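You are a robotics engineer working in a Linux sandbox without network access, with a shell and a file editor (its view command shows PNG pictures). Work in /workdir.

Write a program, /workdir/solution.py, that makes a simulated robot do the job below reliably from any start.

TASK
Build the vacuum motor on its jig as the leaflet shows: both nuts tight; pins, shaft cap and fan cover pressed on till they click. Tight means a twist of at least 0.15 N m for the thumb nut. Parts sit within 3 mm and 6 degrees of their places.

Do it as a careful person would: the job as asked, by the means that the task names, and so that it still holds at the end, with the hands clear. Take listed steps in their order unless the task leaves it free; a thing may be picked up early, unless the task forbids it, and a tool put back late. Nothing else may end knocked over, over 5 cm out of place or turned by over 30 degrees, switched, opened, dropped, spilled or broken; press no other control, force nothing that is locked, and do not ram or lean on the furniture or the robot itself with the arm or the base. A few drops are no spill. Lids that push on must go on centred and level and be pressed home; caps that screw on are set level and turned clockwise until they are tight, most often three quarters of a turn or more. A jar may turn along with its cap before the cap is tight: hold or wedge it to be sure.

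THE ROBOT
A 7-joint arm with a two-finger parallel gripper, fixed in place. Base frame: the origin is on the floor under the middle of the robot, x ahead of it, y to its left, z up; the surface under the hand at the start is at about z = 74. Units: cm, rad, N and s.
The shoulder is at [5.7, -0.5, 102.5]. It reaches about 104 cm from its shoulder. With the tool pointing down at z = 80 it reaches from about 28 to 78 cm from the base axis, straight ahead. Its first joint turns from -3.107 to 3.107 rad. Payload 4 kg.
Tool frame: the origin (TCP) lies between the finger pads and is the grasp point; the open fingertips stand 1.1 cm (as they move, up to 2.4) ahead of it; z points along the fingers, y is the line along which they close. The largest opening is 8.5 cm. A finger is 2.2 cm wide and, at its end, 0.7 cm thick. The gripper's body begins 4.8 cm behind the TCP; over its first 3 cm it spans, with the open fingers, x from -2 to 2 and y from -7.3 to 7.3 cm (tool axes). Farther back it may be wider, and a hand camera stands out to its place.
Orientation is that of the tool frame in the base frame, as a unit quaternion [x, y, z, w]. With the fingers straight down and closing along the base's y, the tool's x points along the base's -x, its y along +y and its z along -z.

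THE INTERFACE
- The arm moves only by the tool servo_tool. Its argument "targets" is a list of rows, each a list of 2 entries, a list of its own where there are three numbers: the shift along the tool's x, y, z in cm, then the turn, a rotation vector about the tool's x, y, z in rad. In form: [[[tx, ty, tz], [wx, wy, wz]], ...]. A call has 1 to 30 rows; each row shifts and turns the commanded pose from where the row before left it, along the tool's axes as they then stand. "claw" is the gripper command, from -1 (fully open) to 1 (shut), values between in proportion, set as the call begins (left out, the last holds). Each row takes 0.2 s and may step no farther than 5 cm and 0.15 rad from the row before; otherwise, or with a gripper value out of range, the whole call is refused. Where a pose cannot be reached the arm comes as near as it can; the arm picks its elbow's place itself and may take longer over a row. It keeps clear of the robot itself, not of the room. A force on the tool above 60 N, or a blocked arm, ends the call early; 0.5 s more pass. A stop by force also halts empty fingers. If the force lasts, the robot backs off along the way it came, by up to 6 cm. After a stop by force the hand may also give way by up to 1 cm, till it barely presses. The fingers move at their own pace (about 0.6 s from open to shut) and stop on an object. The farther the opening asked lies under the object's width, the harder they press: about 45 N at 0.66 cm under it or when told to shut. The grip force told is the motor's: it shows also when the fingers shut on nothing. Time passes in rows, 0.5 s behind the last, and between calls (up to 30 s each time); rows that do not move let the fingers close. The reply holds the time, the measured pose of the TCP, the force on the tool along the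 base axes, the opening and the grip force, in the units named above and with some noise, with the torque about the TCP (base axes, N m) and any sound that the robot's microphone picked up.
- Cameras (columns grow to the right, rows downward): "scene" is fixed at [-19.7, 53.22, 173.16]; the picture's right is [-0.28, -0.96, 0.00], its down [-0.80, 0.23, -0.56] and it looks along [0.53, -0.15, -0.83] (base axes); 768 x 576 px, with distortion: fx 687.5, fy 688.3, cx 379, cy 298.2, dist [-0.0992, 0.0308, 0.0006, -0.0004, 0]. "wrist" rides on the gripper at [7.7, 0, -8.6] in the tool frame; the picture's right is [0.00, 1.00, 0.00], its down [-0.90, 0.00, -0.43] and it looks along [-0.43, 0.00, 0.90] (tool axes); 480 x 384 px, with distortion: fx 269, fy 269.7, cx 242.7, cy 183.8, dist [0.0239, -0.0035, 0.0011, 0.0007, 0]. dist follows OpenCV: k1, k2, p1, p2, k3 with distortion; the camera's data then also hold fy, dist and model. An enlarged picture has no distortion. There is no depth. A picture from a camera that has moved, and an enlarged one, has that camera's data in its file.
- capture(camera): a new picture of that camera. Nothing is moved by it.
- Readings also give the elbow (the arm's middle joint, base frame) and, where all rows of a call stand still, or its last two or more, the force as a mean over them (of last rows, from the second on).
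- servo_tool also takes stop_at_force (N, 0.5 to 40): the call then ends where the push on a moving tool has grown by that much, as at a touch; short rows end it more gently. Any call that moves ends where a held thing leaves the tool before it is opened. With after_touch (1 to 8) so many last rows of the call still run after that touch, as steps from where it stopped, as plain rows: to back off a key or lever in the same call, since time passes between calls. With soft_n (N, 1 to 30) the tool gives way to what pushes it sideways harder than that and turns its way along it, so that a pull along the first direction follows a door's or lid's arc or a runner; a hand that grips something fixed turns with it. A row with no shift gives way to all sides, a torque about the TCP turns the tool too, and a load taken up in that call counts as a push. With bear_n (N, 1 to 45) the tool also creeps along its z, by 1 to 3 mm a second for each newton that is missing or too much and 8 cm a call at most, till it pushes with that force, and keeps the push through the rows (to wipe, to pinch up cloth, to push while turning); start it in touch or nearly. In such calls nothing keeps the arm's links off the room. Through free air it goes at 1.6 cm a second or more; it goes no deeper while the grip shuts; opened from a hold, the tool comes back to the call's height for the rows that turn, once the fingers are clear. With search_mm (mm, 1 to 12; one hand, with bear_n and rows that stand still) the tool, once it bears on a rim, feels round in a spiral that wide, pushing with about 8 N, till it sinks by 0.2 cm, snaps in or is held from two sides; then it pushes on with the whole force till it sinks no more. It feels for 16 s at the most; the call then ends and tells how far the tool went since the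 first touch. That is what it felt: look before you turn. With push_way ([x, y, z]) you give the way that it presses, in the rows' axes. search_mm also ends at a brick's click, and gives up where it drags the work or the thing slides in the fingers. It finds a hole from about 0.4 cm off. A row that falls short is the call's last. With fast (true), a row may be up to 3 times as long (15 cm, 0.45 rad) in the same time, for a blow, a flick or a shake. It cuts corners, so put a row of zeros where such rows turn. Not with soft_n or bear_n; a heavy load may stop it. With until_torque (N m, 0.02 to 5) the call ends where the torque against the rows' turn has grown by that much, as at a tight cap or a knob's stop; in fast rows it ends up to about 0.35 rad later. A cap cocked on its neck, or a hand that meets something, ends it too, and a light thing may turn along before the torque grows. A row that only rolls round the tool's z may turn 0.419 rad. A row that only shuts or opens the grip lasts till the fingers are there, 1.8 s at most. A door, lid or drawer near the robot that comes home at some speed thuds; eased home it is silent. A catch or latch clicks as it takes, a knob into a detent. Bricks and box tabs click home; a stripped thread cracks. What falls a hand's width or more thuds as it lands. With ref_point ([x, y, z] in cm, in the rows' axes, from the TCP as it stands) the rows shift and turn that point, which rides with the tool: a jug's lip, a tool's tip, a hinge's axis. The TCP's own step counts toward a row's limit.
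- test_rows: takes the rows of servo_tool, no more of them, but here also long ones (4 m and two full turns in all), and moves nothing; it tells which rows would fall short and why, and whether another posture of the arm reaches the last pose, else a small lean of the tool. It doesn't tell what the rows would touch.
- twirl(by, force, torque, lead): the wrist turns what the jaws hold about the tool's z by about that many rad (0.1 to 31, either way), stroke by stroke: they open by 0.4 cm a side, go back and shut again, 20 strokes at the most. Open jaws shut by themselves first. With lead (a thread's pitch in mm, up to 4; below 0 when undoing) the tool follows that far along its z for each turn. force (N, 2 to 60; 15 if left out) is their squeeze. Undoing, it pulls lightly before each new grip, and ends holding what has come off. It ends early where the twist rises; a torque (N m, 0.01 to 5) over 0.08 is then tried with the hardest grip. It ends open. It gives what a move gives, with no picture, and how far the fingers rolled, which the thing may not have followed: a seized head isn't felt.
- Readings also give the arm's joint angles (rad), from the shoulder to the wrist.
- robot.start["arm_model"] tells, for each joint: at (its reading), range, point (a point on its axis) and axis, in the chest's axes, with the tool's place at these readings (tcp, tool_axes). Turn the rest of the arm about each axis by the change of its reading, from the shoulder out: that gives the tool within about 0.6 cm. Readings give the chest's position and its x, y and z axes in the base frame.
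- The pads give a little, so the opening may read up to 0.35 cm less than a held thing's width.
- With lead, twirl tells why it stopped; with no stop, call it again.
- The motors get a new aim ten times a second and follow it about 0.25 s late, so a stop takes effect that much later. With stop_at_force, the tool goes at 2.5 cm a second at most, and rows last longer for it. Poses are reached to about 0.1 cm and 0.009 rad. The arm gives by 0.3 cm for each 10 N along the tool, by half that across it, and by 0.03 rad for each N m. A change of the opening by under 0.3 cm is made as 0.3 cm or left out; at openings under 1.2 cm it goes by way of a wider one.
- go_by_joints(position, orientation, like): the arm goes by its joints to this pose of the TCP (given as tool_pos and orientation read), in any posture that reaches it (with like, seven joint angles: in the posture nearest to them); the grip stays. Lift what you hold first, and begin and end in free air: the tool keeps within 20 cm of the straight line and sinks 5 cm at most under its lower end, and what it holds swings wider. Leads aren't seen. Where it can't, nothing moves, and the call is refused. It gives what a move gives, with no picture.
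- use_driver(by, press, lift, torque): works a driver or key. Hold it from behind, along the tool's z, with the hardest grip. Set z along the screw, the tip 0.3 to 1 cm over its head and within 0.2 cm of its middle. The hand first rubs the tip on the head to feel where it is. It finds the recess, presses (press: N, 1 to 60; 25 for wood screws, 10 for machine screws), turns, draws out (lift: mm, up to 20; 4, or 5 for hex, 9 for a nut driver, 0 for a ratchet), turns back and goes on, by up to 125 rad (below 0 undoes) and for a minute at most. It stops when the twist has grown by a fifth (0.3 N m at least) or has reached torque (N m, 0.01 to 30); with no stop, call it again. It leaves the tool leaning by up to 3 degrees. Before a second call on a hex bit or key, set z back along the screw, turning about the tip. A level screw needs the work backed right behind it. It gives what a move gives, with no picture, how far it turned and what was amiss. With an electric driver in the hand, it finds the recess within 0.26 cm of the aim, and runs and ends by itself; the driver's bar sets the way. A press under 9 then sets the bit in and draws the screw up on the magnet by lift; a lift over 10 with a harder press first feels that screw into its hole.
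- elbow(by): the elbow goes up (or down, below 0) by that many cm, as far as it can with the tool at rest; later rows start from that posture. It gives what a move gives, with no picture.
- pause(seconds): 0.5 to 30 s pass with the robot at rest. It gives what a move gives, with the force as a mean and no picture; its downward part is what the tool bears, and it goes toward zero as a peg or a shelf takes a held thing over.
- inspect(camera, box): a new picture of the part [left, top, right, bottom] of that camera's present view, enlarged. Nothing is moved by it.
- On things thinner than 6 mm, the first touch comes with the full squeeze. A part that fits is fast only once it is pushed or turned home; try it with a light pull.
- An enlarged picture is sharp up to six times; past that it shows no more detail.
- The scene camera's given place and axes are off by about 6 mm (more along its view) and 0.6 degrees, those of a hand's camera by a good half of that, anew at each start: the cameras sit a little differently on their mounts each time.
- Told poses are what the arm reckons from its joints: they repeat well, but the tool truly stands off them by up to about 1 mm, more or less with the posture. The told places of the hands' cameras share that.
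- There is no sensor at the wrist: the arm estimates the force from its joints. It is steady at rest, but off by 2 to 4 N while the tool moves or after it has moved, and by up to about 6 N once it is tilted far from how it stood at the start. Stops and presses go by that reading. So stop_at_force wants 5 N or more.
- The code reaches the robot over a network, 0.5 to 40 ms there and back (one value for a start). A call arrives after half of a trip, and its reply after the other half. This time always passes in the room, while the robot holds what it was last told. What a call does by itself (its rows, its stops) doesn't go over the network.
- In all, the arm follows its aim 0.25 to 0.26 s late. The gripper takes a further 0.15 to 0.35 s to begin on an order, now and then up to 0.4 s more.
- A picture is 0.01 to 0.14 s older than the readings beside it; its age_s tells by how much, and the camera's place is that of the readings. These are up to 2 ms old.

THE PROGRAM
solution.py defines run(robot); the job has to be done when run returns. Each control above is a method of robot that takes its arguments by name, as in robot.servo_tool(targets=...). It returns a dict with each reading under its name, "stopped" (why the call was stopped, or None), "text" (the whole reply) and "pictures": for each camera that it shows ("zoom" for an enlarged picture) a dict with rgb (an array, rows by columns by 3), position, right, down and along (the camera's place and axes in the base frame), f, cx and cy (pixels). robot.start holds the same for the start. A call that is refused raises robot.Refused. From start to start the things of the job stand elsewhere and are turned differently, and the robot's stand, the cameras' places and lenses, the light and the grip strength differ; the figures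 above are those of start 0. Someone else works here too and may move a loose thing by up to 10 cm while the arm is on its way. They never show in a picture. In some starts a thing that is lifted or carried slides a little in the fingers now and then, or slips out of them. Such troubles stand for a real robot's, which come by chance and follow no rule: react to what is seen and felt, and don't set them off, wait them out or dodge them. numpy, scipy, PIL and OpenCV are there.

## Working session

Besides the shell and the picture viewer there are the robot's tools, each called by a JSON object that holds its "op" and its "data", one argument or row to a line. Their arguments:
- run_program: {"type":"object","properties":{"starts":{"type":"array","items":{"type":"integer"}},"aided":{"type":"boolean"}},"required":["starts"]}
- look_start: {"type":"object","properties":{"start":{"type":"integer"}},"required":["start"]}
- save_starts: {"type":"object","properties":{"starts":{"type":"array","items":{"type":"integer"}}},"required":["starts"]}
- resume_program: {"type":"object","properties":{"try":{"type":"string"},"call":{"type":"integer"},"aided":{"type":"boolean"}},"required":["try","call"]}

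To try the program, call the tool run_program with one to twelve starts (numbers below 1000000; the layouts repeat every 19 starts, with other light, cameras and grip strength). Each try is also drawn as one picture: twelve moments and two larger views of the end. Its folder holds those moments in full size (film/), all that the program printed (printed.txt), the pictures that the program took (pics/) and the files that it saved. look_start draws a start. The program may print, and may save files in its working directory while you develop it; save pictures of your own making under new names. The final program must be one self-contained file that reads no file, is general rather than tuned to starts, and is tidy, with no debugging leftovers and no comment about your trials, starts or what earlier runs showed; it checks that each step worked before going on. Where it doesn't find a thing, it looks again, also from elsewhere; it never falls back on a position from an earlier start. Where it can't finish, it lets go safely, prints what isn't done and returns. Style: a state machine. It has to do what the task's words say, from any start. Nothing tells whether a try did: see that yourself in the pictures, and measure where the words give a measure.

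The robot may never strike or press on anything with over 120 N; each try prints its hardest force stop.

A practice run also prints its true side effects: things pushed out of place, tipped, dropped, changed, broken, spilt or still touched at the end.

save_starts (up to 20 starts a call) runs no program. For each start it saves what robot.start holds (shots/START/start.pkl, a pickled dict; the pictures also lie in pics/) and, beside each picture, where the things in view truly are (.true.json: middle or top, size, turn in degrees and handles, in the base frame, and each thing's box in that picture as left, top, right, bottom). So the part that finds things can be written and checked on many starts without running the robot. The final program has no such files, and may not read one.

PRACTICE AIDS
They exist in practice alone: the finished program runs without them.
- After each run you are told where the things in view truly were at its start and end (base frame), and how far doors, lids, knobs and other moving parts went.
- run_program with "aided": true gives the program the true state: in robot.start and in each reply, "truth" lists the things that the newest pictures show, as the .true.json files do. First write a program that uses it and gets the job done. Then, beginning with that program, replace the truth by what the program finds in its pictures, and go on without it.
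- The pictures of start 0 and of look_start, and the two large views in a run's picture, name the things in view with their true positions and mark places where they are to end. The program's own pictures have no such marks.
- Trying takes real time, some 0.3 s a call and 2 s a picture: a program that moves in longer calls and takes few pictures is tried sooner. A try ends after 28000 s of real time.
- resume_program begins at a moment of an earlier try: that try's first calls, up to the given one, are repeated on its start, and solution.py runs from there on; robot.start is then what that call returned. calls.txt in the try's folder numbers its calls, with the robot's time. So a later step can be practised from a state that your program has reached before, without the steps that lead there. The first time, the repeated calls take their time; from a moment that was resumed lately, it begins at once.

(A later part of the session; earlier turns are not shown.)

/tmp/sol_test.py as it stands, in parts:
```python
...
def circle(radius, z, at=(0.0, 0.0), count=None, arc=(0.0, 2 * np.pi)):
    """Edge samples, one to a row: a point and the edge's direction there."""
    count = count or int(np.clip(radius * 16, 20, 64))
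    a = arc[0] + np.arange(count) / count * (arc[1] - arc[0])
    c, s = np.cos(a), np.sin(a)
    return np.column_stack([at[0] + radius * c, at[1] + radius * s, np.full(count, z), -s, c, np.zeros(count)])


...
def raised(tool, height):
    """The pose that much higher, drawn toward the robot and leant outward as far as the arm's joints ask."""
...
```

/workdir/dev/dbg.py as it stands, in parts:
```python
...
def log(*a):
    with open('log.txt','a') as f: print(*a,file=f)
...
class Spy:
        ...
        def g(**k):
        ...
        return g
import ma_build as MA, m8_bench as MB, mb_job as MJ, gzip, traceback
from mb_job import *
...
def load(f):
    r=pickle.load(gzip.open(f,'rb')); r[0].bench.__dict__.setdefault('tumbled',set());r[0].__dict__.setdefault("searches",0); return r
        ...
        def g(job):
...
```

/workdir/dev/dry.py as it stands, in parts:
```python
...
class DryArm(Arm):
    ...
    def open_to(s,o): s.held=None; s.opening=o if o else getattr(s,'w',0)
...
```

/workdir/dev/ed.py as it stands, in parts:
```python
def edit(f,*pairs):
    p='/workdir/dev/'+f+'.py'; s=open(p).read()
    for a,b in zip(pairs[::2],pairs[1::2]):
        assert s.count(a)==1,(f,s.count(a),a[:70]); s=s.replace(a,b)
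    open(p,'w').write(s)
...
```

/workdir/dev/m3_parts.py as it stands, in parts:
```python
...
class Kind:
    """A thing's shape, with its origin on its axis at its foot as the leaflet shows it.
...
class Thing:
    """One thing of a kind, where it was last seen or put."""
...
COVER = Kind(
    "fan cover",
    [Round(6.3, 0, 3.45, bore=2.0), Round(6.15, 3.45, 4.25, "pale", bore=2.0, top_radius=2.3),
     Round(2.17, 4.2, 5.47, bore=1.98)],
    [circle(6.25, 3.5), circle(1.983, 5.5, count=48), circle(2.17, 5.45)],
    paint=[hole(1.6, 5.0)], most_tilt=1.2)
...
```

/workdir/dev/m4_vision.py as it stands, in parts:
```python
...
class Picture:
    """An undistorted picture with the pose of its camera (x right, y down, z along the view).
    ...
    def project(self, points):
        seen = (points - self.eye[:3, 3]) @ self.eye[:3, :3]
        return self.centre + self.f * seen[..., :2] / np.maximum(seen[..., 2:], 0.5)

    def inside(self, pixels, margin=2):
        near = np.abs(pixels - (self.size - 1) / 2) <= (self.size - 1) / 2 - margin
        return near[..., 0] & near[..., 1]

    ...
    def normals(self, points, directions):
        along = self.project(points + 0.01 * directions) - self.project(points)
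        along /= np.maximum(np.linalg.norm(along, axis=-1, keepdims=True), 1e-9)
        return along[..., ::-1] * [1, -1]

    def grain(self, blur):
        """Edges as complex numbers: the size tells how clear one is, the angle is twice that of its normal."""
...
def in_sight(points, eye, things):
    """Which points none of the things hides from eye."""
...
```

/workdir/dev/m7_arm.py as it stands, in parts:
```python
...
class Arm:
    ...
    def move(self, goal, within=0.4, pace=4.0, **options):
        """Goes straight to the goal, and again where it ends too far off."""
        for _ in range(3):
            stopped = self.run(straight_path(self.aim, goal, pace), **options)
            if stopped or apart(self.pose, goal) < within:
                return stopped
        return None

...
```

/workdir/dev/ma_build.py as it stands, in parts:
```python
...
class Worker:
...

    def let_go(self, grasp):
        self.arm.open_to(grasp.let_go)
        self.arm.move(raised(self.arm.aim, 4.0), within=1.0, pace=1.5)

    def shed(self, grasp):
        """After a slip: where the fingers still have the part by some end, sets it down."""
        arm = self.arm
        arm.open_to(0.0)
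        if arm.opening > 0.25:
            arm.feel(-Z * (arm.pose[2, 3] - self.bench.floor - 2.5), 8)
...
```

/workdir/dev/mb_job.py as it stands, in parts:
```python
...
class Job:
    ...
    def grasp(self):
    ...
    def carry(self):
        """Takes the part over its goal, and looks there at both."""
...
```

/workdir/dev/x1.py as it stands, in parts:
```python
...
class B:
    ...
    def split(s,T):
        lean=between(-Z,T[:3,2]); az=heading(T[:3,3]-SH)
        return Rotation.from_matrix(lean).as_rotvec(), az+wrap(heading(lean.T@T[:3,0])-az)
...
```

```bash
cd /workdir/dev; cat > _e.py <<'EOF'
from ed import *
edit("ma_build", '''    def let_go(self, grasp):
        self.arm.open_to(grasp.let_go)
        self.arm.move(raised(self.arm.aim, 4.0), within=1.0, pace=1.5)
''', '''    def let_go(self, grasp):
        """Opens the fingers a little, and farther for as long as they still press, and draws them back."""
        arm = self.arm
        arm.open_to(max(grasp.let_go, arm.opening + 0.4))
        for _ in range(4):
            if arm.reply["grip_force"] > 5:
                arm.open_to(arm.opening + 0.6)
        arm.move(raised(arm.aim, 4.0), within=1.0, pace=1.5)
''')
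EOF
./py _e.py; cat ed.py; cat meas.py; cat meas4.py; cat dbg.py; cat look.py
```

```text
def edit(f,*pairs):
    p='/workdir/dev/'+f+'.py'; s=open(p).read()
    for a,b in zip(pairs[::2],pairs[1::2]):
        assert s.count(a)==1,(f,s.count(a),a[:70]); s=s.replace(a,b)
    open(p,'w').write(s)
def cut(f,a,b,new):
    p='/workdir/dev/'+f+'.py'; s=open(p).read(); assert s.count(a)==1,(f,s.count(a),a); i=s.index(a); j=s.index(b,i+1) if b else len(s)
    open(p,'w').write(s[:i]+new+s[j:])
from util import *
from old_vision import *
from scipy.optimize import least_squares
L=pickle.load(open('/workdir/runs/005_start0/pics.pkl','rb'))
try: DELTA=np.load('/workdir/dev/delta0.npy')
except Exception: DELTA=np.zeros(6)
def pics(tag,L=L,delta=None): return [Picture(p,eye_of(p)@nudge(DELTA if delta is None else delta)) for p in L if p['tag']==tag]
def orth(p,T,xr,yr,s,ex=X,ey=-Y,o=(0,0,0),**k):
    return ortho({'rgb':p.rgb},carry(T,o),T[:3,:3]@ex,T[:3,:3]@ey,xr,yr,s,pf=lambda _,P:p.project(P),**k)
def draw(p,T,E,sc=1,gamma=.8,vis=None):
    im=cv2.resize((255*(p.rgb[...,::-1]/255.)**gamma).astype(np.uint8),None,fx=sc,fy=sc,interpolation=cv2.INTER_CUBIC)
    for k,u in enumerate((p.project(carry(T,E[:,:3]))+.5)*sc-.5):
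        if np.abs(u).max()<5000 and (vis is None or vis[k]): cv2.circle(im,(int(round(u[0]*8)),int(round(u[1]*8))),7,(255,0,255),-1,cv2.LINE_AA,3)
    return im
def fitdims(build,par,free,P,T0,pose_free=(0,1,5),reach=(6,4,3,2,2,1.5),perview=0.03,out='/tmp/v/a.png',cols=3,show=None,sc=1):
    """build(par)->(solids,edges,cyls); per-view small shifts absorb arm error"""
    par=dict(par); x=np.concatenate([[par[k] for k in free],np.zeros(len(pose_free)),np.zeros(3*len(P))]); nf=len(free); npf=len(pose_free)
    def un(x):
        q=dict(par); q.update(zip(free,x[:nf])); d=np.zeros(6); d[list(pose_free)]=x[nf:nf+npf]
        T=pose(T0[:3,3]+d[:3],turn(d[3:])@T0[:3,:3]); return q,T,[pose(s)@T for s in x[nf+npf:].reshape(-1,3)]
    def edges(m,T,p):
        eye=carry(inverse(T),p.eye[:3,3]); return np.vstack([m[1]]+[flanks(c,eye) for c in m[2]]),eye
    for r in reach:
        q,T,Ts=un(x); m=build(q); obs=[]
        for p,Tv in zip(P,Ts):
            E,eye=edges(m,Tv,p); W=carry(Tv,E[:,:3]); u=p.project(W); n=p.normals(W,E[:,3:]@Tv[:3,:3].T)
            ok=in_sight(m[0],E[:,:3],eye)&p.inside(u,4); d,w=p.edge_offsets(u,n,r); obs.append((u+d[:,None]*n,n,w*ok,ok))
        def res(x):
            q,T,Ts=un(x); m=build(q)
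            return np.concatenate([((p.project(carry(Tv,edges(m,Tv,p)[0][:,:3]))-o[0])*o[1]).sum(1)*np.sqrt(o[2]) for p,Tv,o in zip(P,Ts,obs)]+[x[nf+npf:]/perview*2,(x[:nf]-[par[k] for k in free])*1.0])
        x=least_squares(res,x,loss='cauchy',f_scale=r/3,max_nfev=8).x
    q,T,Ts=un(x); m=build(q)
    print({k:round(float(q[k]),3) for k in free},'pos',T[:3,3].round(3),'yaw',np.degrees(heading(T[:3,0])).round(2),'views',np.abs(x[nf+npf:]).max().round(3))
    ims=[draw(p,Tv,edges(m,Tv,p)[0],sc,vis=o[3]) for p,Tv,o in zip(P,Ts,obs)]
    if show is not None: ims=[ims[i] for i in show]
    if out: mont(ims,out,cols)
    return q,T,ims
src=open('meas3.py').read().split("run('fan bracket'")[0]; exec(src)
def bracket2(q):
    g=O(q); S=[Round(g.R,g.z0,g.z1-.03),Round(g.r-.03,g.z1,g.z2-.03),Round(g.bo-.03,g.z2,g.bz-.05,bore=g.bi)]
    return S,np.vstack([circle(g.R,g.z1),circle(g.R,g.z0),circle(g.r,g.z2),circle(g.bo,g.bz),circle(g.bi,g.iz),circle(g.c,g.cz),both_ways([circle(g.hr,g.z2,(0,3.5),14)]+[circle(g.vr,g.z2,g.vR*level(np.radians(a))[:2],14) for a in (-45,-15,15,45)])]),[]
run('fan bracket',bracket2,dict(R=6.35,z0=1.45,z1=1.7,r=5.95,z2=2.1,bo=1.75,bi=1.3,bz=3,iz=2.9,c=.68,cz=2.3,hr=.28,vr=.38,vR=4.7),at(23.2,70,-80),show=3,reach=(4,4,3,2,2,1.5))
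run('wound rotor',rotor,dict(r=.4,z1=1.15,s=.6,z2=1.4,c=1.2,z3=3.3,z4=4.55,z5=7.55,R=2,z6=8.9,z7=9.65,z8=13.9),lie(at(55.9,.4,-98)@shift(-6.95,0,1.97)),(0,1,5),show=2,reach=(4,3,2,2,1.5))
def stator2(q):
    g=O(q); S=[Box((-2.9,2.9),(-4.1,4.1),(1,3.6),corner=1.8)]
    c=[circle(g.cr,g.z,(a*(g.x-g.cr),g.y-g.cr),8,(np.pi/4*(2-a)-.6,np.pi/4*(2-a)+.6)) for a in(1,-1)]
    return S,np.vstack([both_ways(c+[line((g.x,-2.2,g.z),(g.x,2.2,g.z),14),line((-1,g.y,g.z),(1,g.y,g.z),8),circle(g.hr,g.hz,(0,3.5),20),circle(g.b,g.bz,arc=(-.4,.4),count=10)])]),[]
run('wound stator',stator2,dict(x=2.95,y=4.2,z=3.8,hr=.29,hz=3.72,b=2.14,bz=3.7,cr=1.8),at(13.8,56,-139),show=0,reach=(5,4,3,2,2,1.5))
mont(out,'/tmp/v/a.png',3,1)
# leaflet corners from the scene picture of start 0
st=pickle.load(open('../shots/0/start.pkl','rb')); j=json.load(open('../runs/002_start0/pics/001_zoom.json'))
def ray(u): return np.array([j['right'],j['down'],j['along']]).T@[(u[0]-j['cx'])/j['f'],(u[1]-j['cy'])/j['f'],1]
C=np.array(j['position']); g=lambda u:C+ray(u)*(74-C[2])/ray(u)[2]
a,b,c=g((355,570)),g((637,294)),g((205,470)); J=inverse(at(46.34,35,-45)); print(carry(J,[a,b,c]))
for u,foot in(((139,287),a),((499,15),b)):
    n=unit(b-a); t=((foot-C)@n)/(ray(u)@n); print(carry(J,C+t*ray(u)))
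print(carry(J,[60.507,18.773,74]))
"""development hooks: logging, pickling, drawing"""
import sys,os,time,pickle,copyreg,json
sys.path.insert(0,'/workdir/dev')
import m3_parts as P3, m4_vision as V, m6_hand as H
from m8_bench import *
np.set_printoptions(suppress=True,precision=3,linewidth=200)
KINDS={k.name:k for k in vars(P3).values() if isinstance(k,Kind)}
def _kind(n,o=None): return KINDS[n] if o is None else hand_kind(o)
def _red(k):
    if k.name=='hand': return _kind,('hand',round(float(2*(k.solids[1].middle[1]-k.solids[1].half[1])),1))
    if k is not KINDS[k.name]: return _trace,(k.name,k.edges)
    return _kind,(k.name,)
def _trace(n,e):
    k=Kind.__new__(Kind); k.__dict__.update(KINDS[n].__dict__); k.edges=e; k.barrels=[]; k.underside=[]; return k
Kind.__copy__=lambda k:_trace(k.name,k.edges)
copyreg.pickle(Kind,_red)
def _pic(d,eye,hand): return Picture(d,eye,hand)
copyreg.pickle(Picture,lambda p:(_pic,({'rgb':p.rgb,'f':p.f,'cx':p.centre[0],'cy':p.centre[1]},p.eye,p.hand)))
def log(*a):
    with open('log.txt','a') as f: print(*a,file=f)
def overlay(p,things,others=(),gamma=.8,col=(255,0,255)):
    im=np.ascontiguousarray((255*(p.rgb[...,::-1]/255.)**gamma).astype(np.uint8))
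    for t in things:
        E=shown_edges(t,p,others)
        for u in p.project(carry(t.pose,E[:,:3])): cv2.circle(im,(int(round(u[0]*8)),int(round(u[1]*8))),8,col,-1,cv2.LINE_AA,3)
    return im
def pstr(T): return '%s yaw %.1f tilt %.1f'%(T[:3,3].round(3),np.degrees(heading(T[:3,0])),np.degrees(angle_between(T[:3,2],Z)))
NAMES={FRAME:'end frame',STATOR:'wound stator',ROTOR:'wound rotor',BRACKET:'fan bracket',SPACER:'shaft spacer',IMPELLER:'fan impeller',COLLAR:'flanged collar',SEAL:'inlet seal',BEARING:'motor bearing',HOLDER:'brush holder',CAP:'shaft cap',COVER:'fan cover',PIN:'lock pin',NUT:'thumb nut'}
class Spy:
    """logs every call"""
    def __init__(s,robot,n=0): s.r=robot; s.n=n; s.start=robot.start; s.Refused=robot.Refused
    def __getattr__(s,name):
        f=getattr(s.r,name)
        def g(**k):
            try: r=f(**k)
            except Exception as e:
                log('#%d+'%s.n,name,'REFUSED',e,{a:np.round(b,2).tolist() for a,b in k.items() if a!='targets'}); raise
            s.n+=1
            if name not in('inspect','capture'):
                o={a:(np.round(b,2).tolist() if not isinstance(b,(bool,str)) else b) for a,b in k.items() if a not in('targets','orientation','position')}
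                known=('stopped','text','time','tool_pos','orientation','wrist_force','wrist_torque','opening','grip_force','joint angles','elbow','pictures','truth','stops so far','mean force','chest position','chest axes',"joints allow a turn about the tool's z of")
                if 'tool_pos' in r:
                    log('#%d'%s.n,name[:5],len(k.get('targets',[])),o or '','t',r['time'],r['tool_pos'],'F',r['wrist_force'],'o',r['opening'],'q',np.round(r['joint angles'],1).tolist() if r['stopped'] or name[0]=='g' else '',r['stopped'] or '',{a:b for a,b in r.items() if a not in known} or '')
                else: log('#%d'%s.n,name,r['text'])
                if name=='twirl' or 'bear_n' in k: log('   TEXT',' / '.join(l for l in r['text'].split('\n') if not l.startswith(('time','tool_pos','orientation','joint','elbow','chest','opening'))))
            return r
        return g
import ma_build as MA, m8_bench as MB, mb_job as MJ, gzip, traceback
from mb_job import *
Assembly.name='work'
def _step(n): return [s for s in STEPS if s.name==n][0]
copyreg.pickle(Step,lambda s:(_step,(s.name,)))
def _grip(n,k): return GRIPS[KINDS[n]][k]
copyreg.pickle(Grip,lambda g:(_grip,[(k.name,v.index(g)) for k,v in GRIPS.items() if g in v][0]))
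def _jpic(j,f,c,eye,hand): return Picture({'rgb':cv2.imdecode(j,1),'f':f,'cx':c[0],'cy':c[1]},eye,hand)
copyreg.pickle(Picture,lambda p:(_jpic,(cv2.imencode('.jpg',p.rgb,[1,96,cv2.IMWRITE_JPEG_SAMPLING_FACTOR,cv2.IMWRITE_JPEG_SAMPLING_FACTOR_444])[1],p.f,p.centre,p.eye,p.hand)))
_fit=V.fit; SHOT=[0]; SPY=[None]; JOB=[None]
def spyfit(thing,pictures,spread,others=(),about=None,f=None):
    r=f(thing,pictures,spread,others) if f else _fit(thing,pictures,spread,others,about); SHOT[0]+=1; n='f%04d_%03d'%(SPY[0].n if SPY[0] else 0,SHOT[0]%1000)
    ab=pose(thing.middle) if about is None else about; who=sys._getframe(2 if f else 1).f_code.co_name
    log('FIT',n,who,thing.kind.name,'step',step_of(inverse(ab)@r[0]@inverse(thing.pose)@ab),'borne %.2f'%r[1],pstr(r[0]))
    os.makedirs('fits',exist_ok=True)
    pickle.dump((thing,pictures,spread,others,about,r),open('fits/%s.pkl'%n,'wb'))
    return r
def save(job,name):
    arm=job.arm; r=arm.robot; arm.robot=job.robot=None; lens=arm.lens; arm.lens=dict(lens,rgb=np.zeros((384,480,0),np.uint8)); rep=arm.reply; arm.reply={k:v for k,v in rep.items() if k!='pictures'}
    os.makedirs('states',exist_ok=True)
    pickle.dump((job,r.n,name),gzip.open('states/%04d_%s.pkl'%(r.n,name),'wb',1)); arm.robot=job.robot=r; arm.lens=lens; arm.reply=rep
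def load(f):
    r=pickle.load(gzip.open(f,'rb')); r[0].bench.__dict__.setdefault('tumbled',set());r[0].__dict__.setdefault("searches",0); return r
STATES='survey choose locate search plan grasp carry insert release check press accept recover retrace put_down give_up'.split()
def hook():
    MA.fit=spyfit; MA.coloured_fit=lambda *a:spyfit(*a,f=coloured_fit)
    def wrap_state(name):
        f=getattr(Job,name)
        def g(job):
            t=time.process_time()
            log('STATE',name,'#%d'%job.robot.n,'[%s]'%(job.todo[0].name if job.todo else ''),job.part and job.part.kind.name,str(job.trouble) if name=='recover' else '')
            if name not in('survey','locate','accept','release'): save(job,name)
            r=f(job); m=job.move
            if name=='plan' and r==job.grasp:
                T=m.thing.pose@m.grasp.tool; G=m.goal@m.grasp.tool
                log('PLAN',m.thing.kind.name,'->',m.target.step.name if m.target.step else 'socket' if m.target.entry else 'mat','cost %.2f'%m.cost,'w %.2f'%m.grasp.grip.width,'tilts %.0f %.0f'%tuple(np.degrees(np.arccos(-A[2,2].clip(-1,1))) for A in (T,G)),m.thing.middle.round(1),m.goal[:3,3].round(1),'cpu %.1f'%(time.process_time()-t))
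            if name=='survey':
                b=job.bench; log('SURVEY jig',pstr(b.jig.pose),'err',step_of(job.arm.mount_error),'missing',[k.name for k in b.missing],'way',[p.kind.name for p in job.in_the_way],'leaf',b.leaflet and pstr(b.leaflet.pose),'cpu %.1f'%(time.process_time()-t))
            if name=='check' and job.part in job.bench.loose: log('CHECK',m.target.step.name if m.target.step else 'stand','h %.2f aside %.2f tilt %.3f'%offsets(job.part.pose,m.goal,m.target.way),r.__name__)
            if name=='insert': log('INSERTED h %.2f aside %.2f tilt %.3f'%offsets(job.part.pose,m.sighted@m.goal,m.target.way))
            return r
        g.__name__=name; setattr(Job,name,g)
    for n in STATES: wrap_state(n)
    fm=Bench.find_missing
    def find_missing(b,pictures,*a,**k):
        os.makedirs('fits',exist_ok=True); pickle.dump((pictures,b.things(),b.missing,b.floor),open('fits/find%04d.pkl'%SPY[0].n,'wb')); old=list(b.loose); t=time.process_time()
        fm(b,pictures,*a,**k); log('FOUND',[(t.kind.name,t.middle.round(1).tolist(),round(t.pose[2,2],1)) for t in b.loose if t not in old][:4],'missing',[k.name for k in b.missing],'cpu %.1f'%(time.process_time()-t))
    Bench.find_missing=find_missing
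    def spyhunt(kind,pictures,point,reach,others,floor):
        t=time.process_time(); r=hunt(kind,pictures,point,reach,others,floor); SHOT[0]+=1; n='f%04d_%03d'%(SPY[0].n,SHOT[0]%1000)
        log('HUNT',n,kind.name,reach,'borne %.2f'%r[1],pstr(r[0]),'cpu %.0f'%(time.process_time()-t))
        pickle.dump((Thing(kind,pose(point-kind.middle)),pictures,reach,others,None,r),open('fits/%s.pkl'%n,'wb')); return r
    MA.hunt=MB.hunt=spyhunt
    MJ.print=lambda *a:log('SAY',*a)
def inject(steps):
    """lets the part of each of these steps fall once, at the lift or on the way"""
    import random; dice=random.Random(os.getcwd()); steps=set(steps); run=Arm.run
    def faulty(arm,path,rest=1,**o):
        job=JOB[0]; k=18-len(job.todo); who=[f.name for f in traceback.extract_stack()]
        if arm.held and k in steps and arm.held.kind is job.todo[0].kind and ('lift' in who and dice.random()<.3 or 'travel' in who and len(path)>6):
            steps.remove(k); n=1 if 'lift' in who else dice.randrange(1,len(path)-2); w=arm.held_width; held=arm.held
            run(arm,path[:n],0)
            nxt=(path+path[-1:]*3)[n:n+3]; S=[step_of(inverse(a)@b) for a,b in zip([arm.aim]+nxt,nxt)]
            arm.robot.servo_tool(targets=[[s[:3].tolist(),s[3:].tolist()] for s in S],claw=float(np.clip(1-2*(w+1.2)/WIDEST,-1,1)))
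            r=arm.robot.servo_tool(targets=[STILL],claw=1.0); log('SAY INJECTED drop of',held.kind.name,'at',r['tool_pos'])
            arm.note(r); return 'dropped'
        return run(arm,path,rest,**o)
    Arm.run=faulty
def start(robot,resume=None,until=None,drops={}):
    hook()
    import re; m=re.search(r'start(\d+)',os.getcwd()); here=int(m.group(1)) if m else -1; log('CWD',os.getcwd())
    for k in drops if not m else ():
        try: os.close(os.open('/tmp/claim_%d'%k,os.O_CREAT|os.O_EXCL)); here=k; break
        except OSError: pass
    if here in drops: inject(drops[here])
    if resume:
        job,n,name=load(resume); job.robot=job.arm.robot=SPY[0]=Spy(robot,n)
    else:
        SPY[0]=Spy(robot); job=Job(SPY[0]); name='survey'
    JOB[0]=job
    if until:
        acc=Job.accept
        def accept(j):
            r=acc(j); return None if len(j.bench.built)>=until else r
        Job.accept=accept
    try: job.run(getattr(job,name))
    except Exception: log('CRASH',traceback.format_exc()); raise
from dbg import *
import glob
# look.py run start scale fitnumber... : overlays of fit results drawn after enlarging -> /tmp/v/f.png
def big(p,things,k=2,others=()):
    im=cv2.resize(np.ascontiguousarray((255*(p.rgb[...,::-1]/255.)**.75).astype(np.uint8)),None,fx=k,fy=k,interpolation=cv2.INTER_CUBIC)
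    for t in things:
        E=shown_edges(t,p,others)
        for u in (p.project(carry(t.pose,E[:,:3]))+.5)*k-.5: cv2.circle(im,(int(round(u[0]*8)),int(round(u[1]*8))),8,(255,0,255),-1,cv2.LINE_AA,3)
    return im
if __name__=='__main__':
    ims=[]
    for n in sys.argv[4:]:
        f=glob.glob('../runs/%s_start%s/fits/f%s*.pkl'%(sys.argv[1],sys.argv[2],n)); f.sort()
        th,ps,sp,ot,ab,r=pickle.load(open(f[0],'rb')); ims+=[big(p,[Thing(th.kind,r[0])],float(sys.argv[3]),[o for o in ot if o is not th]) for p in ps]
    w=max(1,int(1600/ims[0].shape[1])); w=min(w,len(ims)); ims=[cv2.resize(i,ims[0].shape[1::-1]) for i in ims]; ims+=[ims[0]*0]*(-len(ims)%w)
    cv2.imwrite('/tmp/v/f.png',np.vstack([np.hstack(ims[k:k+w]) for k in range(0,len(ims),w)]))
```

```bash
cd /workdir; ls runs/; ls runs/040_start50 | head; ls runs/040_start50/fits | wc -l; df -h . | tail -1; free -g | head -2; nproc
```

```text
002_start0
003_start0
004_start0
005_start0
006_start0
006_start1
006_start2
006_start3
006_start4
006_start5
006_start6
006_start7
006_start8
006_start9
007_start10
007_start11
007_start12
007_start13
007_start14
007_start15
007_start16
007_start17
007_start18
008_start0
008_start16
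009_start0
009_start10
009_start16
009_start3
010_start0
011_start0
012_start0
013_start0
014_start0
015_start0
016_start0
017_start0
018_start0
019_start0
020_start0
021_start0
022_start0
023_start0
024_start0
025_start0
026_start0
027_start0
028_start0
029_start0
030_start0
031_start0
031_start5
032_start19
032_start20
032_start21
032_start22
033_start20
034_start23
034_start24
034_start25
034_start26
034_start40
035_start0
035_start19
036_start19
037_start27
037_start28
037_start29
037_start30
037_start31
038_start32
038_start33
038_start34
038_start35
038_start36
039_start37
039_start42
039_start44
039_start45
039_start55
039_start59
040_start46
040_start47
040_start50
040_start56
040_start63
040_start64
041_start100
041_start105
041_start106
041_start95
041_start96
041_start98
042_start100
043_start100
044_start100
045_start50
calls.txt
film
film.png
fits
log.txt
pics
printed.txt
solution.py
states
398
/dev/vda        252G  5.6G   76G   7% /
               total        used        free      shared  buff/cache   available
Mem:               3           0           3           0           0           3
2
```

```bash
cd /workdir; grep -h "FIT.*fan cover" runs/040_start*/log.txt | cut -c1-170 | head -70
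```

```text
FIT f0774_331 recognise fan cover step [-0.061  0.086  0.003 -0.    -0.    -0.   ] borne 0.78 [89.653  5.558 73.998] yaw -0.0 tilt 0.0
FIT f0777_332 take fan cover step [-0.078 -0.028 -0.001  0.     0.     0.   ] borne 0.75 [89.575  5.53  73.997] yaw -0.0 tilt 0.0
FIT f0781_333 trace fan cover step [ 0.013  0.021  0.004  0.    -0.     0.   ] borne 0.78 [89.588  5.498 74.001] yaw -0.0 tilt 0.0
FIT f0781_334 trace fan cover step [ 0.012 -0.018 -0.002  0.     0.     0.   ] borne 0.77 [89.587  5.495 73.998] yaw -0.0 tilt 0.0
FIT f0781_335 trace fan cover step [ 0.012 -0.016 -0.002  0.001  0.     0.   ] borne 0.77 [89.587  5.499 73.998] yaw -0.0 tilt 0.1
FIT f0784_336 look_in_hand fan cover step [ 0.    -0.002  0.     0.     0.001  0.   ] borne 0.68 [49.91  24.377 92.066] yaw 30.4 tilt 0.2
FIT f0784_337 look_in_hand fan cover step [-0.003 -0.001  0.002 -0.     0.002  0.002] borne 0.68 [49.912 24.38  92.062] yaw 30.3 tilt 0.1
FIT f0795_340 examine fan cover step [-0.012 -0.029  0.132 -0.004 -0.015 -0.   ] borne 0.59 [49.953 24.341 85.597] yaw 30.5 tilt 0.9
FIT f0795_341 examine fan cover step [-0.143 -0.017 -0.612  0.006 -0.012 -0.   ] borne 0.57 [49.814 24.383 85.773] yaw 30.5 tilt 0.8
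FIT f0795_342 examine fan cover step [-0.184 -0.01  -1.411  0.018 -0.012  0.   ] borne 0.51 [49.772 24.422 85.895] yaw 30.5 tilt 1.3
FIT f0795_343 examine fan cover step [-0.071  0.119 -0.201 -0.034  0.021  0.   ] borne 0.07 [49.795 24.407 88.026] yaw 30.4 tilt 2.3
FIT f0795_344 examine fan cover step [ 0.044  0.003 -0.291  0.011  0.03  -0.   ] borne 0.06 [49.884 24.416 88.855] yaw 30.5 tilt 1.8
FIT f0795_345 examine fan cover step [ 0.107  0.057 -0.16  -0.01   0.017 -0.   ] borne 0.04 [49.982 24.413 89.905] yaw 30.5 tilt 1.1
FIT f0814_347 examine fan cover step [-0.034 -0.027  0.027  0.001 -0.015 -0.   ] borne 0.58 [49.949 24.375 85.489] yaw 30.7 tilt 0.9
FIT f0814_348 examine fan cover step [-0.069 -0.007 -0.837 -0.    -0.014  0.   ] borne 0.59 [49.909 24.393 85.545] yaw 30.7 tilt 0.9
FIT f0814_349 examine fan cover step [-0.102  0.031 -0.385  0.003 -0.044 -0.   ] borne 0.15 [49.958 24.439 86.919] yaw 30.7 tilt 2.6
FIT f0814_350 examine fan cover step [-0.025 -0.036 -0.235  0.007  0.007 -0.   ] borne 0.07 [49.893 24.384 87.987] yaw 30.7 tilt 0.5
FIT f0814_351 examine fan cover step [-0.044  0.151 -0.267 -0.022  0.013  0.   ] borne 0.05 [49.857 24.493 88.875] yaw 30.7 tilt 1.4
FIT f0814_352 examine fan cover step [ 0.076  0.08  -0.061 -0.009  0.007 -0.   ] borne 0.03 [49.993 24.456 90.   ] yaw 30.7 tilt 0.7
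FIT f0721_304 recognise fan cover step [ 0.016  0.038  0.003  0.    -0.     0.   ] borne 0.80 [89.064 10.638 73.986] yaw 0.0 tilt 0.0
FIT f0724_305 take fan cover step [-0.13   0.002  0.002  0.     0.     0.   ] borne 0.75 [88.934 10.639 73.987] yaw 0.0 tilt 0.0
FIT f0728_306 trace fan cover step [ 0.027 -0.042  0.004  0.    -0.     0.   ] borne 0.77 [88.961 10.571 73.992] yaw 0.0 tilt 0.0
FIT f0728_307 trace fan cover step [ 0.026  0.032 -0.003 -0.     0.    -0.   ] borne 0.77 [88.962 10.581 73.987] yaw 0.0 tilt 0.0
FIT f0728_308 trace fan cover step [ 0.026  0.03  -0.003 -0.001  0.    -0.   ] borne 0.78 [88.962 10.578 73.987] yaw 0.0 tilt 0.1
FIT f0731_309 look_in_hand fan cover step [ 0.004 -0.002 -0.    -0.    -0.001  0.   ] borne 0.81 [49.891 31.555 92.102] yaw 29.2 tilt 0.2
FIT f0731_310 look_in_hand fan cover step [ 0.008 -0.002 -0.001 -0.001 -0.003  0.001] borne 0.81 [49.887 31.552 92.108] yaw 29.1 tilt 0.3
FIT f0742_313 examine fan cover step [-0.012 -0.033  0.191  0.004 -0.022  0.   ] borne 0.57 [49.916 31.518 85.644] yaw 29.4 tilt 1.3
FIT f0742_314 examine fan cover step [-0.05  -0.077 -0.745  0.01  -0.037 -0.   ] borne 0.54 [49.919 31.491 85.629] yaw 29.4 tilt 2.2
FIT f0742_315 examine fan cover step [-0.08   0.009 -1.399  0.025 -0.021  0.   ] borne 0.46 [49.846 31.618 85.895] yaw 29.4 tilt 1.9
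FIT f0742_316 examine fan cover step [-0.042  0.041 -0.189 -0.026  0.003  0.   ] borne 0.07 [49.817 31.51  88.024] yaw 29.4 tilt 1.5
FIT f0742_317 examine fan cover step [ 0.005  0.044 -0.064  0.001  0.024 -0.   ] borne 0.04 [49.806 31.585 89.069] yaw 29.4 tilt 1.4
FIT f0742_318 examine fan cover step [ 0.052  0.022 -0.327 -0.001  0.014 -0.   ] borne 0.06 [49.88  31.56  89.725] yaw 29.4 tilt 0.8
FIT f0758_320 examine fan cover step [ 0.04  -0.046  0.025  0.001 -0.016 -0.   ] borne 0.58 [49.959 31.495 85.499] yaw 29.4 tilt 0.9
FIT f0758_321 examine fan cover step [-0.086 -0.032 -0.742  0.008 -0.012 -0.   ] borne 0.58 [49.825 31.529 85.653] yaw 29.4 tilt 0.9
FIT f0758_322 examine fan cover step [-0.129  0.055 -1.348  0.039 -0.022 -0.   ] borne 0.39 [49.806 31.701 85.969] yaw 29.3 tilt 2.6
FIT f0758_323 examine fan cover step [ 0.092  0.07  -0.572  0.023  0.024  0.   ] borne 0.08 [49.902 31.672 87.664] yaw 29.4 tilt 1.9
FIT f0758_324 examine fan cover step [-0.059  0.033 -0.291 -0.005 -0.015 -0.   ] borne 0.05 [49.858 31.557 88.863] yaw 29.4 tilt 0.9
FIT f0758_325 examine fan cover step [-0.02   0.093 -0.3    0.003  0.01   0.   ] borne 0.06 [49.828 31.64  89.774] yaw 29.4 tilt 0.6
FIT f0748_331 recognise fan cover step [-0.125 -0.461 -0.002  0.    -0.     0.   ] borne 0.78 [98.663 17.092 74.03 ] yaw 0.0 tilt 0.0
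FIT f0751_332 take fan cover step [-0.036  0.092 -0.     0.    -0.     0.   ] borne 0.73 [98.626 17.184 74.03 ] yaw 0.0 tilt 0.0
FIT f0755_333 trace fan cover step [-0.012 -0.02   0.003 -0.    -0.    -0.   ] borne 0.71 [98.625 17.124 74.033] yaw 0.0 tilt 0.0
FIT f0755_334 trace fan cover step [-0.013  0.015 -0.002 -0.     0.    -0.001] borne 0.70 [98.63  17.126 74.029] yaw 0.0 tilt 0.0
FIT f0755_335 trace fan cover step [-0.014  0.013 -0.002 -0.002  0.    -0.   ] borne 0.71 [98.631 17.118 74.029] yaw 0.0 tilt 0.1
FIT f0759_336 look_in_hand fan cover step [-0.001 -0.005 -0.001  0.001 -0.001  0.   ] borne 0.69 [21.043 53.989 75.962] yaw -29.9 tilt 0.3
FIT f0759_337 look_in_hand fan cover step [ 0.012 -0.003 -0.014 -0.001 -0.004  0.005] borne 0.70 [21.03  54.    75.982] yaw -30.1 tilt 0.4
FIT f0766_338 recognise fan cover step [ 0.003 -0.01  -0.02  -0.     0.     0.   ] borne 0.76 [21.003 53.99  74.002] yaw -30.0 tilt 0.0
FIT f0769_339 take fan cover step [ 0.031 -0.074  0.001 -0.     0.    -0.   ] borne 0.53 [21.034 53.916 74.003] yaw -30.0 tilt 0.0
FIT f0773_340 trace fan cover step [ 0.002 -0.008  0.002 -0.     0.    -0.   ] borne 0.53 [21.025 53.91  74.005] yaw -30.0 tilt 0.0
FIT f0773_341 trace fan cover step [-0.01   0.004 -0.001  0.     0.    -0.   ] borne 0.53 [21.023 53.911 74.01 ] yaw -30.0 tilt 0.0
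FIT f0773_342 trace fan cover step [-0.009  0.004 -0.001  0.001 -0.    -0.   ] borne 0.53 [21.021 53.913 74.009] yaw -30.0 tilt 0.0
FIT f0776_343 look_in_hand fan cover step [ 0.012  0.001 -0.001 -0.    -0.006  0.   ] borne 0.64 [53.38  27.801 92.095] yaw -75.1 tilt 0.4
FIT f0776_344 look_in_hand fan cover step [ 0.021  0.001 -0.005 -0.    -0.011 -0.001] borne 0.63 [53.365 27.791 92.108] yaw -75.0 tilt 0.7
FIT f0786_347 examine fan cover step [ 0.193  0.014  0.094 -0.014  0.032 -0.   ] borne 0.58 [53.543 27.937 85.598] yaw -74.9 tilt 1.9
FIT f0786_348 examine fan cover step [ 0.133  0.083 -0.567  0.007  0.009  0.   ] borne 0.60 [53.544 28.062 85.856] yaw -74.9 tilt 0.6
FIT f0786_349 examine fan cover step [-0.093  0.03  -1.058  0.004  0.037  0.   ] borne 0.33 [53.238 28.    86.287] yaw -74.9 tilt 2.1
FIT f0786_350 examine fan cover step [ 0.091  0.145 -0.508 -0.025  0.004 -0.   ] borne 0.11 [53.512 28.035 87.755] yaw -74.9 tilt 1.4
FIT f0786_351 examine fan cover step [ 0.161  0.195 -0.057 -0.01   0.037  0.   ] borne 0.07 [53.488 28.126 89.127] yaw -74.9 tilt 2.1
FIT f0786_352 examine fan cover step [ 0.169  0.091 -0.427 -0.003  0.017  0.   ] borne 0.04 [53.55  28.039 89.676] yaw -74.9 tilt 0.9
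FIT f0813_354 examine fan cover step [ 0.268  0.208  0.31   0.001  0.026 -0.   ] borne 0.59 [53.61  28.172 85.814] yaw -74.9 tilt 1.4
FIT f0813_355 examine fan cover step [ 0.294  0.227 -0.623 -0.004  0.029  0.   ] borne 0.58 [53.626 28.176 85.801] yaw -74.9 tilt 1.6
FIT f0813_356 examine fan cover step [-0.089  0.111 -1.012  0.011  0.036  0.   ] borne 0.31 [53.221 28.1   86.333] yaw -74.9 tilt 2.1
FIT f0813_357 examine fan cover step [-0.11   0.031 -0.743 -0.011 -0.04   0.   ] borne 0.10 [53.407 27.961 87.523] yaw -74.9 tilt 2.5
FIT f0813_358 examine fan cover step [ 0.014  0.04  -0.085 -0.004  0.034  0.   ] borne 0.04 [53.327 27.987 89.099] yaw -74.9 tilt 1.9
FIT f0813_359 examine fan cover step [-0.065 -0.008  0.201 -0.005 -0.012  0.   ] borne 0.00 [53.371 27.935 90.304] yaw -74.9 tilt 0.8
FIT f0816_360 recognise fan cover step [ 0.14   0.023 -0.007  0.     0.    -0.017] borne 0.60 [53.751 28.196 85.826] yaw -75.9 tilt 1.4
FIT f0819_361 take fan cover step [ 0.09  -0.051 -0.002 -0.     0.     0.001] borne 0.52 [53.841 28.146 85.824] yaw -75.8 tilt 1.4
FIT f0823_362 trace fan cover step [-0.035  0.    -0.002 -0.    -0.     0.003] borne 0.43 [53.802 28.159 85.822] yaw -75.7 tilt 1.4
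FIT f0823_363 trace fan cover step [-0.011 -0.015  0.002 -0.    -0.     0.   ] borne 0.43 [53.824 28.17  85.83 ] yaw -75.8 tilt 1.4
FIT f0823_364 trace fan cover step [ 0.009 -0.019  0.001 -0.     0.     0.   ] borne 0.43 [53.84  28.178 85.818] yaw -75.8 tilt 1.4
FIT f0826_365 look_in_hand fan cover step [-0.004 -0.005 -0.002 -0.     0.001  0.   ] borne 0.58 [53.333 27.931 92.185] yaw -60.2 tilt 0.2
```

```bash
cd /workdir/dev; cat > _t.py <<'EOF'
from dbg import *
import glob
ims=[]
for n in ('040_start50/fits/f0766_338','040_start50/fits/f0769_339','040_start46/fits/f0795_340','040_start47/fits/f0724_305'):
    f=glob.glob('../runs/%s*.pkl'%n)
    if not f: print('no',n); continue
    th,ps,sp,ot,ab,r=pickle.load(open(f[0],'rb'))
    for p in ps:
        print(n,p.rgb.shape,p.f,p.eye[:3,3]-r[0][:3,3])
        ims.append(cv2.resize(np.ascontiguousarray((255*(p.rgb[...,::-1]/255.)**.9).astype(np.uint8)),(720,576),interpolation=cv2.INTER_CUBIC))
ims=ims[:4]
cv2.imwrite('/tmp/v/f.png',np.vstack([np.hstack(ims[k:k+2]) for k in (0,2)]))
EOF
./py _t.py
```

```text
040_start50/fits/f0766_338 (384, 480, 3) 620.2 [ 0.161 -0.135 29.526]
040_start50/fits/f0769_339 (384, 480, 3) 514.2 [ 2.165  7.409 19.447]
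040_start46/fits/f0795_340 (384, 480, 3) 699.9 [ 7.186  3.895 28.533]
040_start46/fits/f0795_340 (384, 480, 3) 719.2 [-12.587   2.328  26.644]
040_start47/fits/f0724_305 (384, 480, 3) 488.2 [ 2.187 -0.199 21.846]
```

View /tmp/v/f.png

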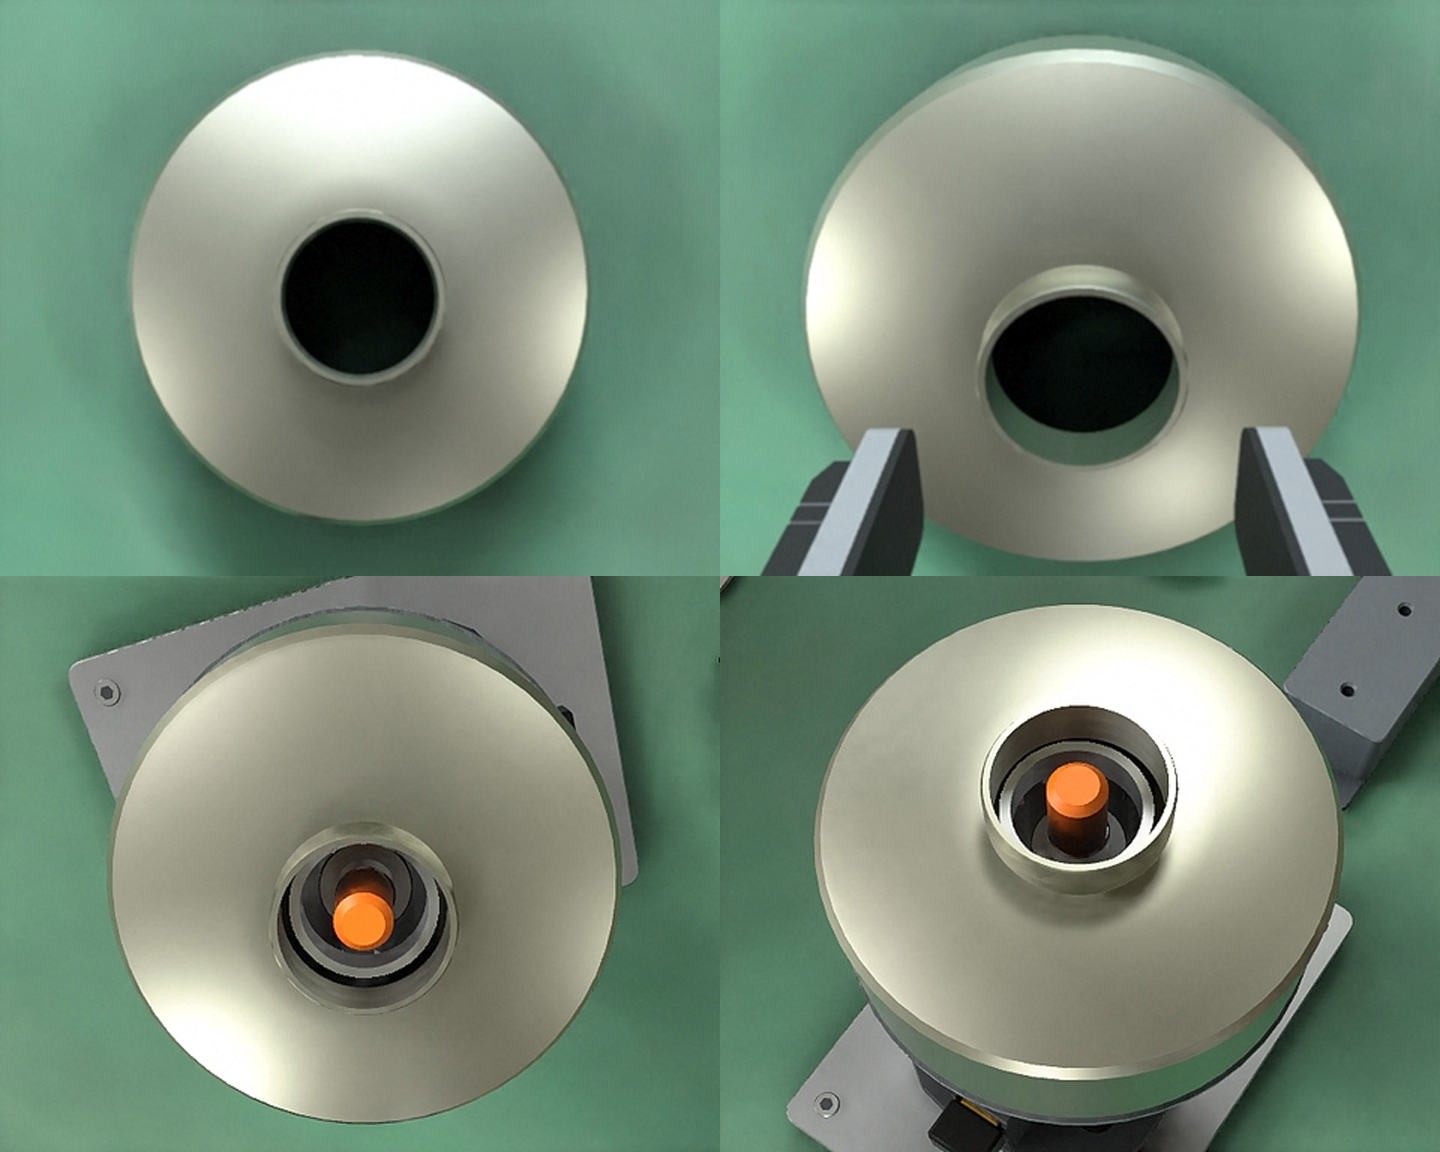

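```bash
cd /workdir/dev; cat > _t.py <<'EOF'
from dbg import *
import glob,re
from copy import copy as cp
G=[]
for d in sorted(glob.glob('../runs/03[789]_start*')+glob.glob('../runs/040_start*')):
    L=[l.split() for l in open(d+'/log.txt') if l.startswith('FIT') and 'fan cover' in l]
    prev=None; seen=set()
    for l in L:
        if l[2] in('recognise','take','examine'):
            f=d+'/fits/%s.pkl'%l[1]
            if not os.path.exists(f): continue
            if l[2]=='examine':
                if l[1][:5] in seen: continue
                seen.add(l[1][:5])
            try: th,ps,sp,ot,ab,r=pickle.load(open(f,'rb'))
            except Exception as e: print(e); continue
            if r[1]<0.45: continue
            data=[({'rgb':p.rgb,'f':p.f,'cx':p.centre[0],'cy':p.centre[1]},p.eye,p.hand) for p in ps]
            if l[2]=='take' and prev: G[-1][3].extend(data)
            else: G.append([d[8:]+' '+l[1],l[2],r[0],data])
            prev=l[2]=='recognise'
        else: prev=None
print(len(G),[ (g[1][0],len(g[3])) for g in G])
pickle.dump(G,open('/tmp/covers.pkl','wb'))
EOF
./py _t.py
```

```text
53 [('t', 1), ('t', 1), ('e', 2), ('e', 2), ('t', 1), ('e', 2), ('e', 2), ('t', 1), ('e', 2), ('e', 2), ('t', 1), ('e', 2), ('e', 2), ('t', 1), ('t', 1), ('e', 2), ('e', 2), ('e', 2), ('e', 2), ('t', 1), ('e', 2), ('e', 2), ('r', 2), ('r', 3), ('r', 2), ('e', 2), ('e', 2), ('e', 2), ('e', 2), ('r', 2), ('e', 2), ('e', 2), ('r', 2), ('e', 2), ('e', 2), ('r', 2), ('e', 2), ('e', 2), ('r', 2), ('r', 2), ('e', 2), ('e', 2), ('r', 2), ('e', 2), ('e', 2), ('r', 2), ('r', 2), ('e', 2), ('e', 2), ('r', 2), ('r', 3), ('e', 2), ('e', 2)]
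```

```bash
cd /workdir/dev; cat > _t.py <<'EOF'
from dbg import *
G=pickle.load(open('/tmp/covers.pkl','rb'))
K=Kind.__new__(Kind); K.__dict__.update(COVER.__dict__); K.edges=circle(1.983,5.5,count=48)
def hough(r0,r1,z0,z1,groups):
    rs=np.arange(r0,r1,0.01); zs=np.arange(z0,z1,0.02); acc=np.zeros((len(zs),len(rs))); cnt=acc.copy()+1e-9
    for T,P in groups:
        for p in P:
            a=np.linspace(0,2*np.pi,48,endpoint=False); d=np.column_stack([np.cos(a),np.sin(a),0*a]); t=np.column_stack([-np.sin(a),np.cos(a),0*a])
            mid=carry(T,d*rs.mean()+Z*zs.mean()); n=p.normals(mid,t@T[:3,:3].T)
            ok=in_sight(mid,p.eye[:3,3],[p.hand])&p.inside(p.project(mid),8)
            if r0>5 and z0<2: ok&=((p.eye[:3,3]-mid)*(d@T[:3,:3].T)).sum(1)>3
            pts=d[ok][None,None]*rs[None,:,None,None]+zs[:,None,None,None]*Z
            u=p.project(pts@T[:3,:3].T+T[:3,3]).astype(np.float32)
            g=p.grain(0.7); sh=u.shape
            re=cv2.remap(np.ascontiguousarray(g.real),u.reshape(-1,sh[2],2),None,cv2.INTER_LINEAR) if ok.any() else None
            if re is None: continue
            im=cv2.remap(np.ascontiguousarray(g.imag),u.reshape(-1,sh[2],2),None,cv2.INTER_LINEAR)
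            v=((re+1j*im)*(n[ok,0]-1j*n[ok,1])**2).real
            acc+=v.sum(1).reshape(acc.shape); cnt+=ok.sum()
    return rs,zs,acc/cnt
groups=[]
for name,kind,T,D in G:
    if kind=='examine' or len(D)<2 or T[2,3]>75: continue
    P=[Picture(*d) for d in D]
    T2,b=fit(Thing(K,T),P,np.array([.2,.2,.001,0,0,0]))
    print(name,kind,(T2-T)[:3,3],round(b,2),[np.round(p.eye[:3,3]-T[:3,3],0).tolist() for p in P]); groups.append((T2,P))
ims=[]
for box in((5.8,6.6,2.8,4.2),(1.7,2.5,4.8,6.2),(5.8,6.6,-.7,.7)):
    rs,zs,A=hough(*box,groups); k=np.unravel_index(A.argmax(),A.shape); print(box,rs[k[1]],zs[k[0]],A.max())
    ims.append(cv2.applyColorMap(cv2.resize((np.clip(A/A.max(),0,1)*255).astype(np.uint8)[::-1],(480,840),interpolation=cv2.INTER_NEAREST),cv2.COLORMAP_JET))
cv2.imwrite('/tmp/v/f.png',np.hstack(ims))
EOF
./py _t.py
```

```text
039_start42 f0875_358 recognise [-0.01   0.004 -0.   ] 0.68 [[-6.0, -1.0, 30.0], [-2.0, -0.0, 23.0]]
039_start42 f0911_368 recognise [-0.069  0.031 -0.   ] 0.87 [[-13.0, -3.0, 27.0], [-17.0, -23.0, 22.0], [-8.0, -2.0, 20.0]]
039_start55 f0790_336 recognise [ 0.012 -0.006  0.   ] 0.95 [[0.0, 0.0, 30.0], [5.0, 1.0, 22.0]]
039_start59 f0760_321 recognise [-0.037  0.001  0.   ] 0.92 [[-6.0, -1.0, 29.0], [2.0, -0.0, 22.0]]
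040_start46 f0774_331 recognise [-0.03  -0.008  0.   ] 0.95 [[-6.0, -1.0, 29.0], [2.0, -0.0, 23.0]]
040_start47 f0721_304 recognise [-0.063 -0.     0.   ] 0.92 [[-6.0, -1.0, 28.0], [2.0, -0.0, 22.0]]
040_start50 f0748_331 recognise [-0.038  0.063 -0.   ] 0.96 [[-6.0, -1.0, 29.0], [-1.0, -1.0, 22.0]]
040_start50 f0766_338 recognise [ 0.028 -0.065  0.   ] 0.83 [[0.0, -0.0, 30.0], [2.0, 7.0, 19.0]]
040_start56 f0807_333 recognise [-0.012  0.009  0.   ] 0.95 [[-6.0, -0.0, 29.0], [-11.0, -6.0, 11.0]]
040_start56 f0826_340 recognise [-0.001 -0.021  0.   ] 0.95 [[0.0, 0.0, 29.0], [2.0, 7.0, 19.0]]
040_start64 f0925_389 recognise [-0.024 -0.01  -0.   ] 0.92 [[-13.0, -2.0, 26.0], [-13.0, -3.0, 9.0]]
040_start64 f0945_394 recognise [-0.005 -0.044 -0.   ] 0.96 [[-0.0, -0.0, 30.0], [-14.0, 10.0, 33.0], [2.0, -0.0, 23.0]]
(5.8, 6.6, 2.8, 4.2) 6.129999999999993 3.8400000000000007 0.760941226142796
(1.7, 2.5, 4.8, 6.2) 1.9900000000000002 5.499999999999985 0.9164523723140293
(5.8, 6.6, -0.7, 0.7) 6.27999999999999 -0.13999999999999946 0.17024370368970565
```

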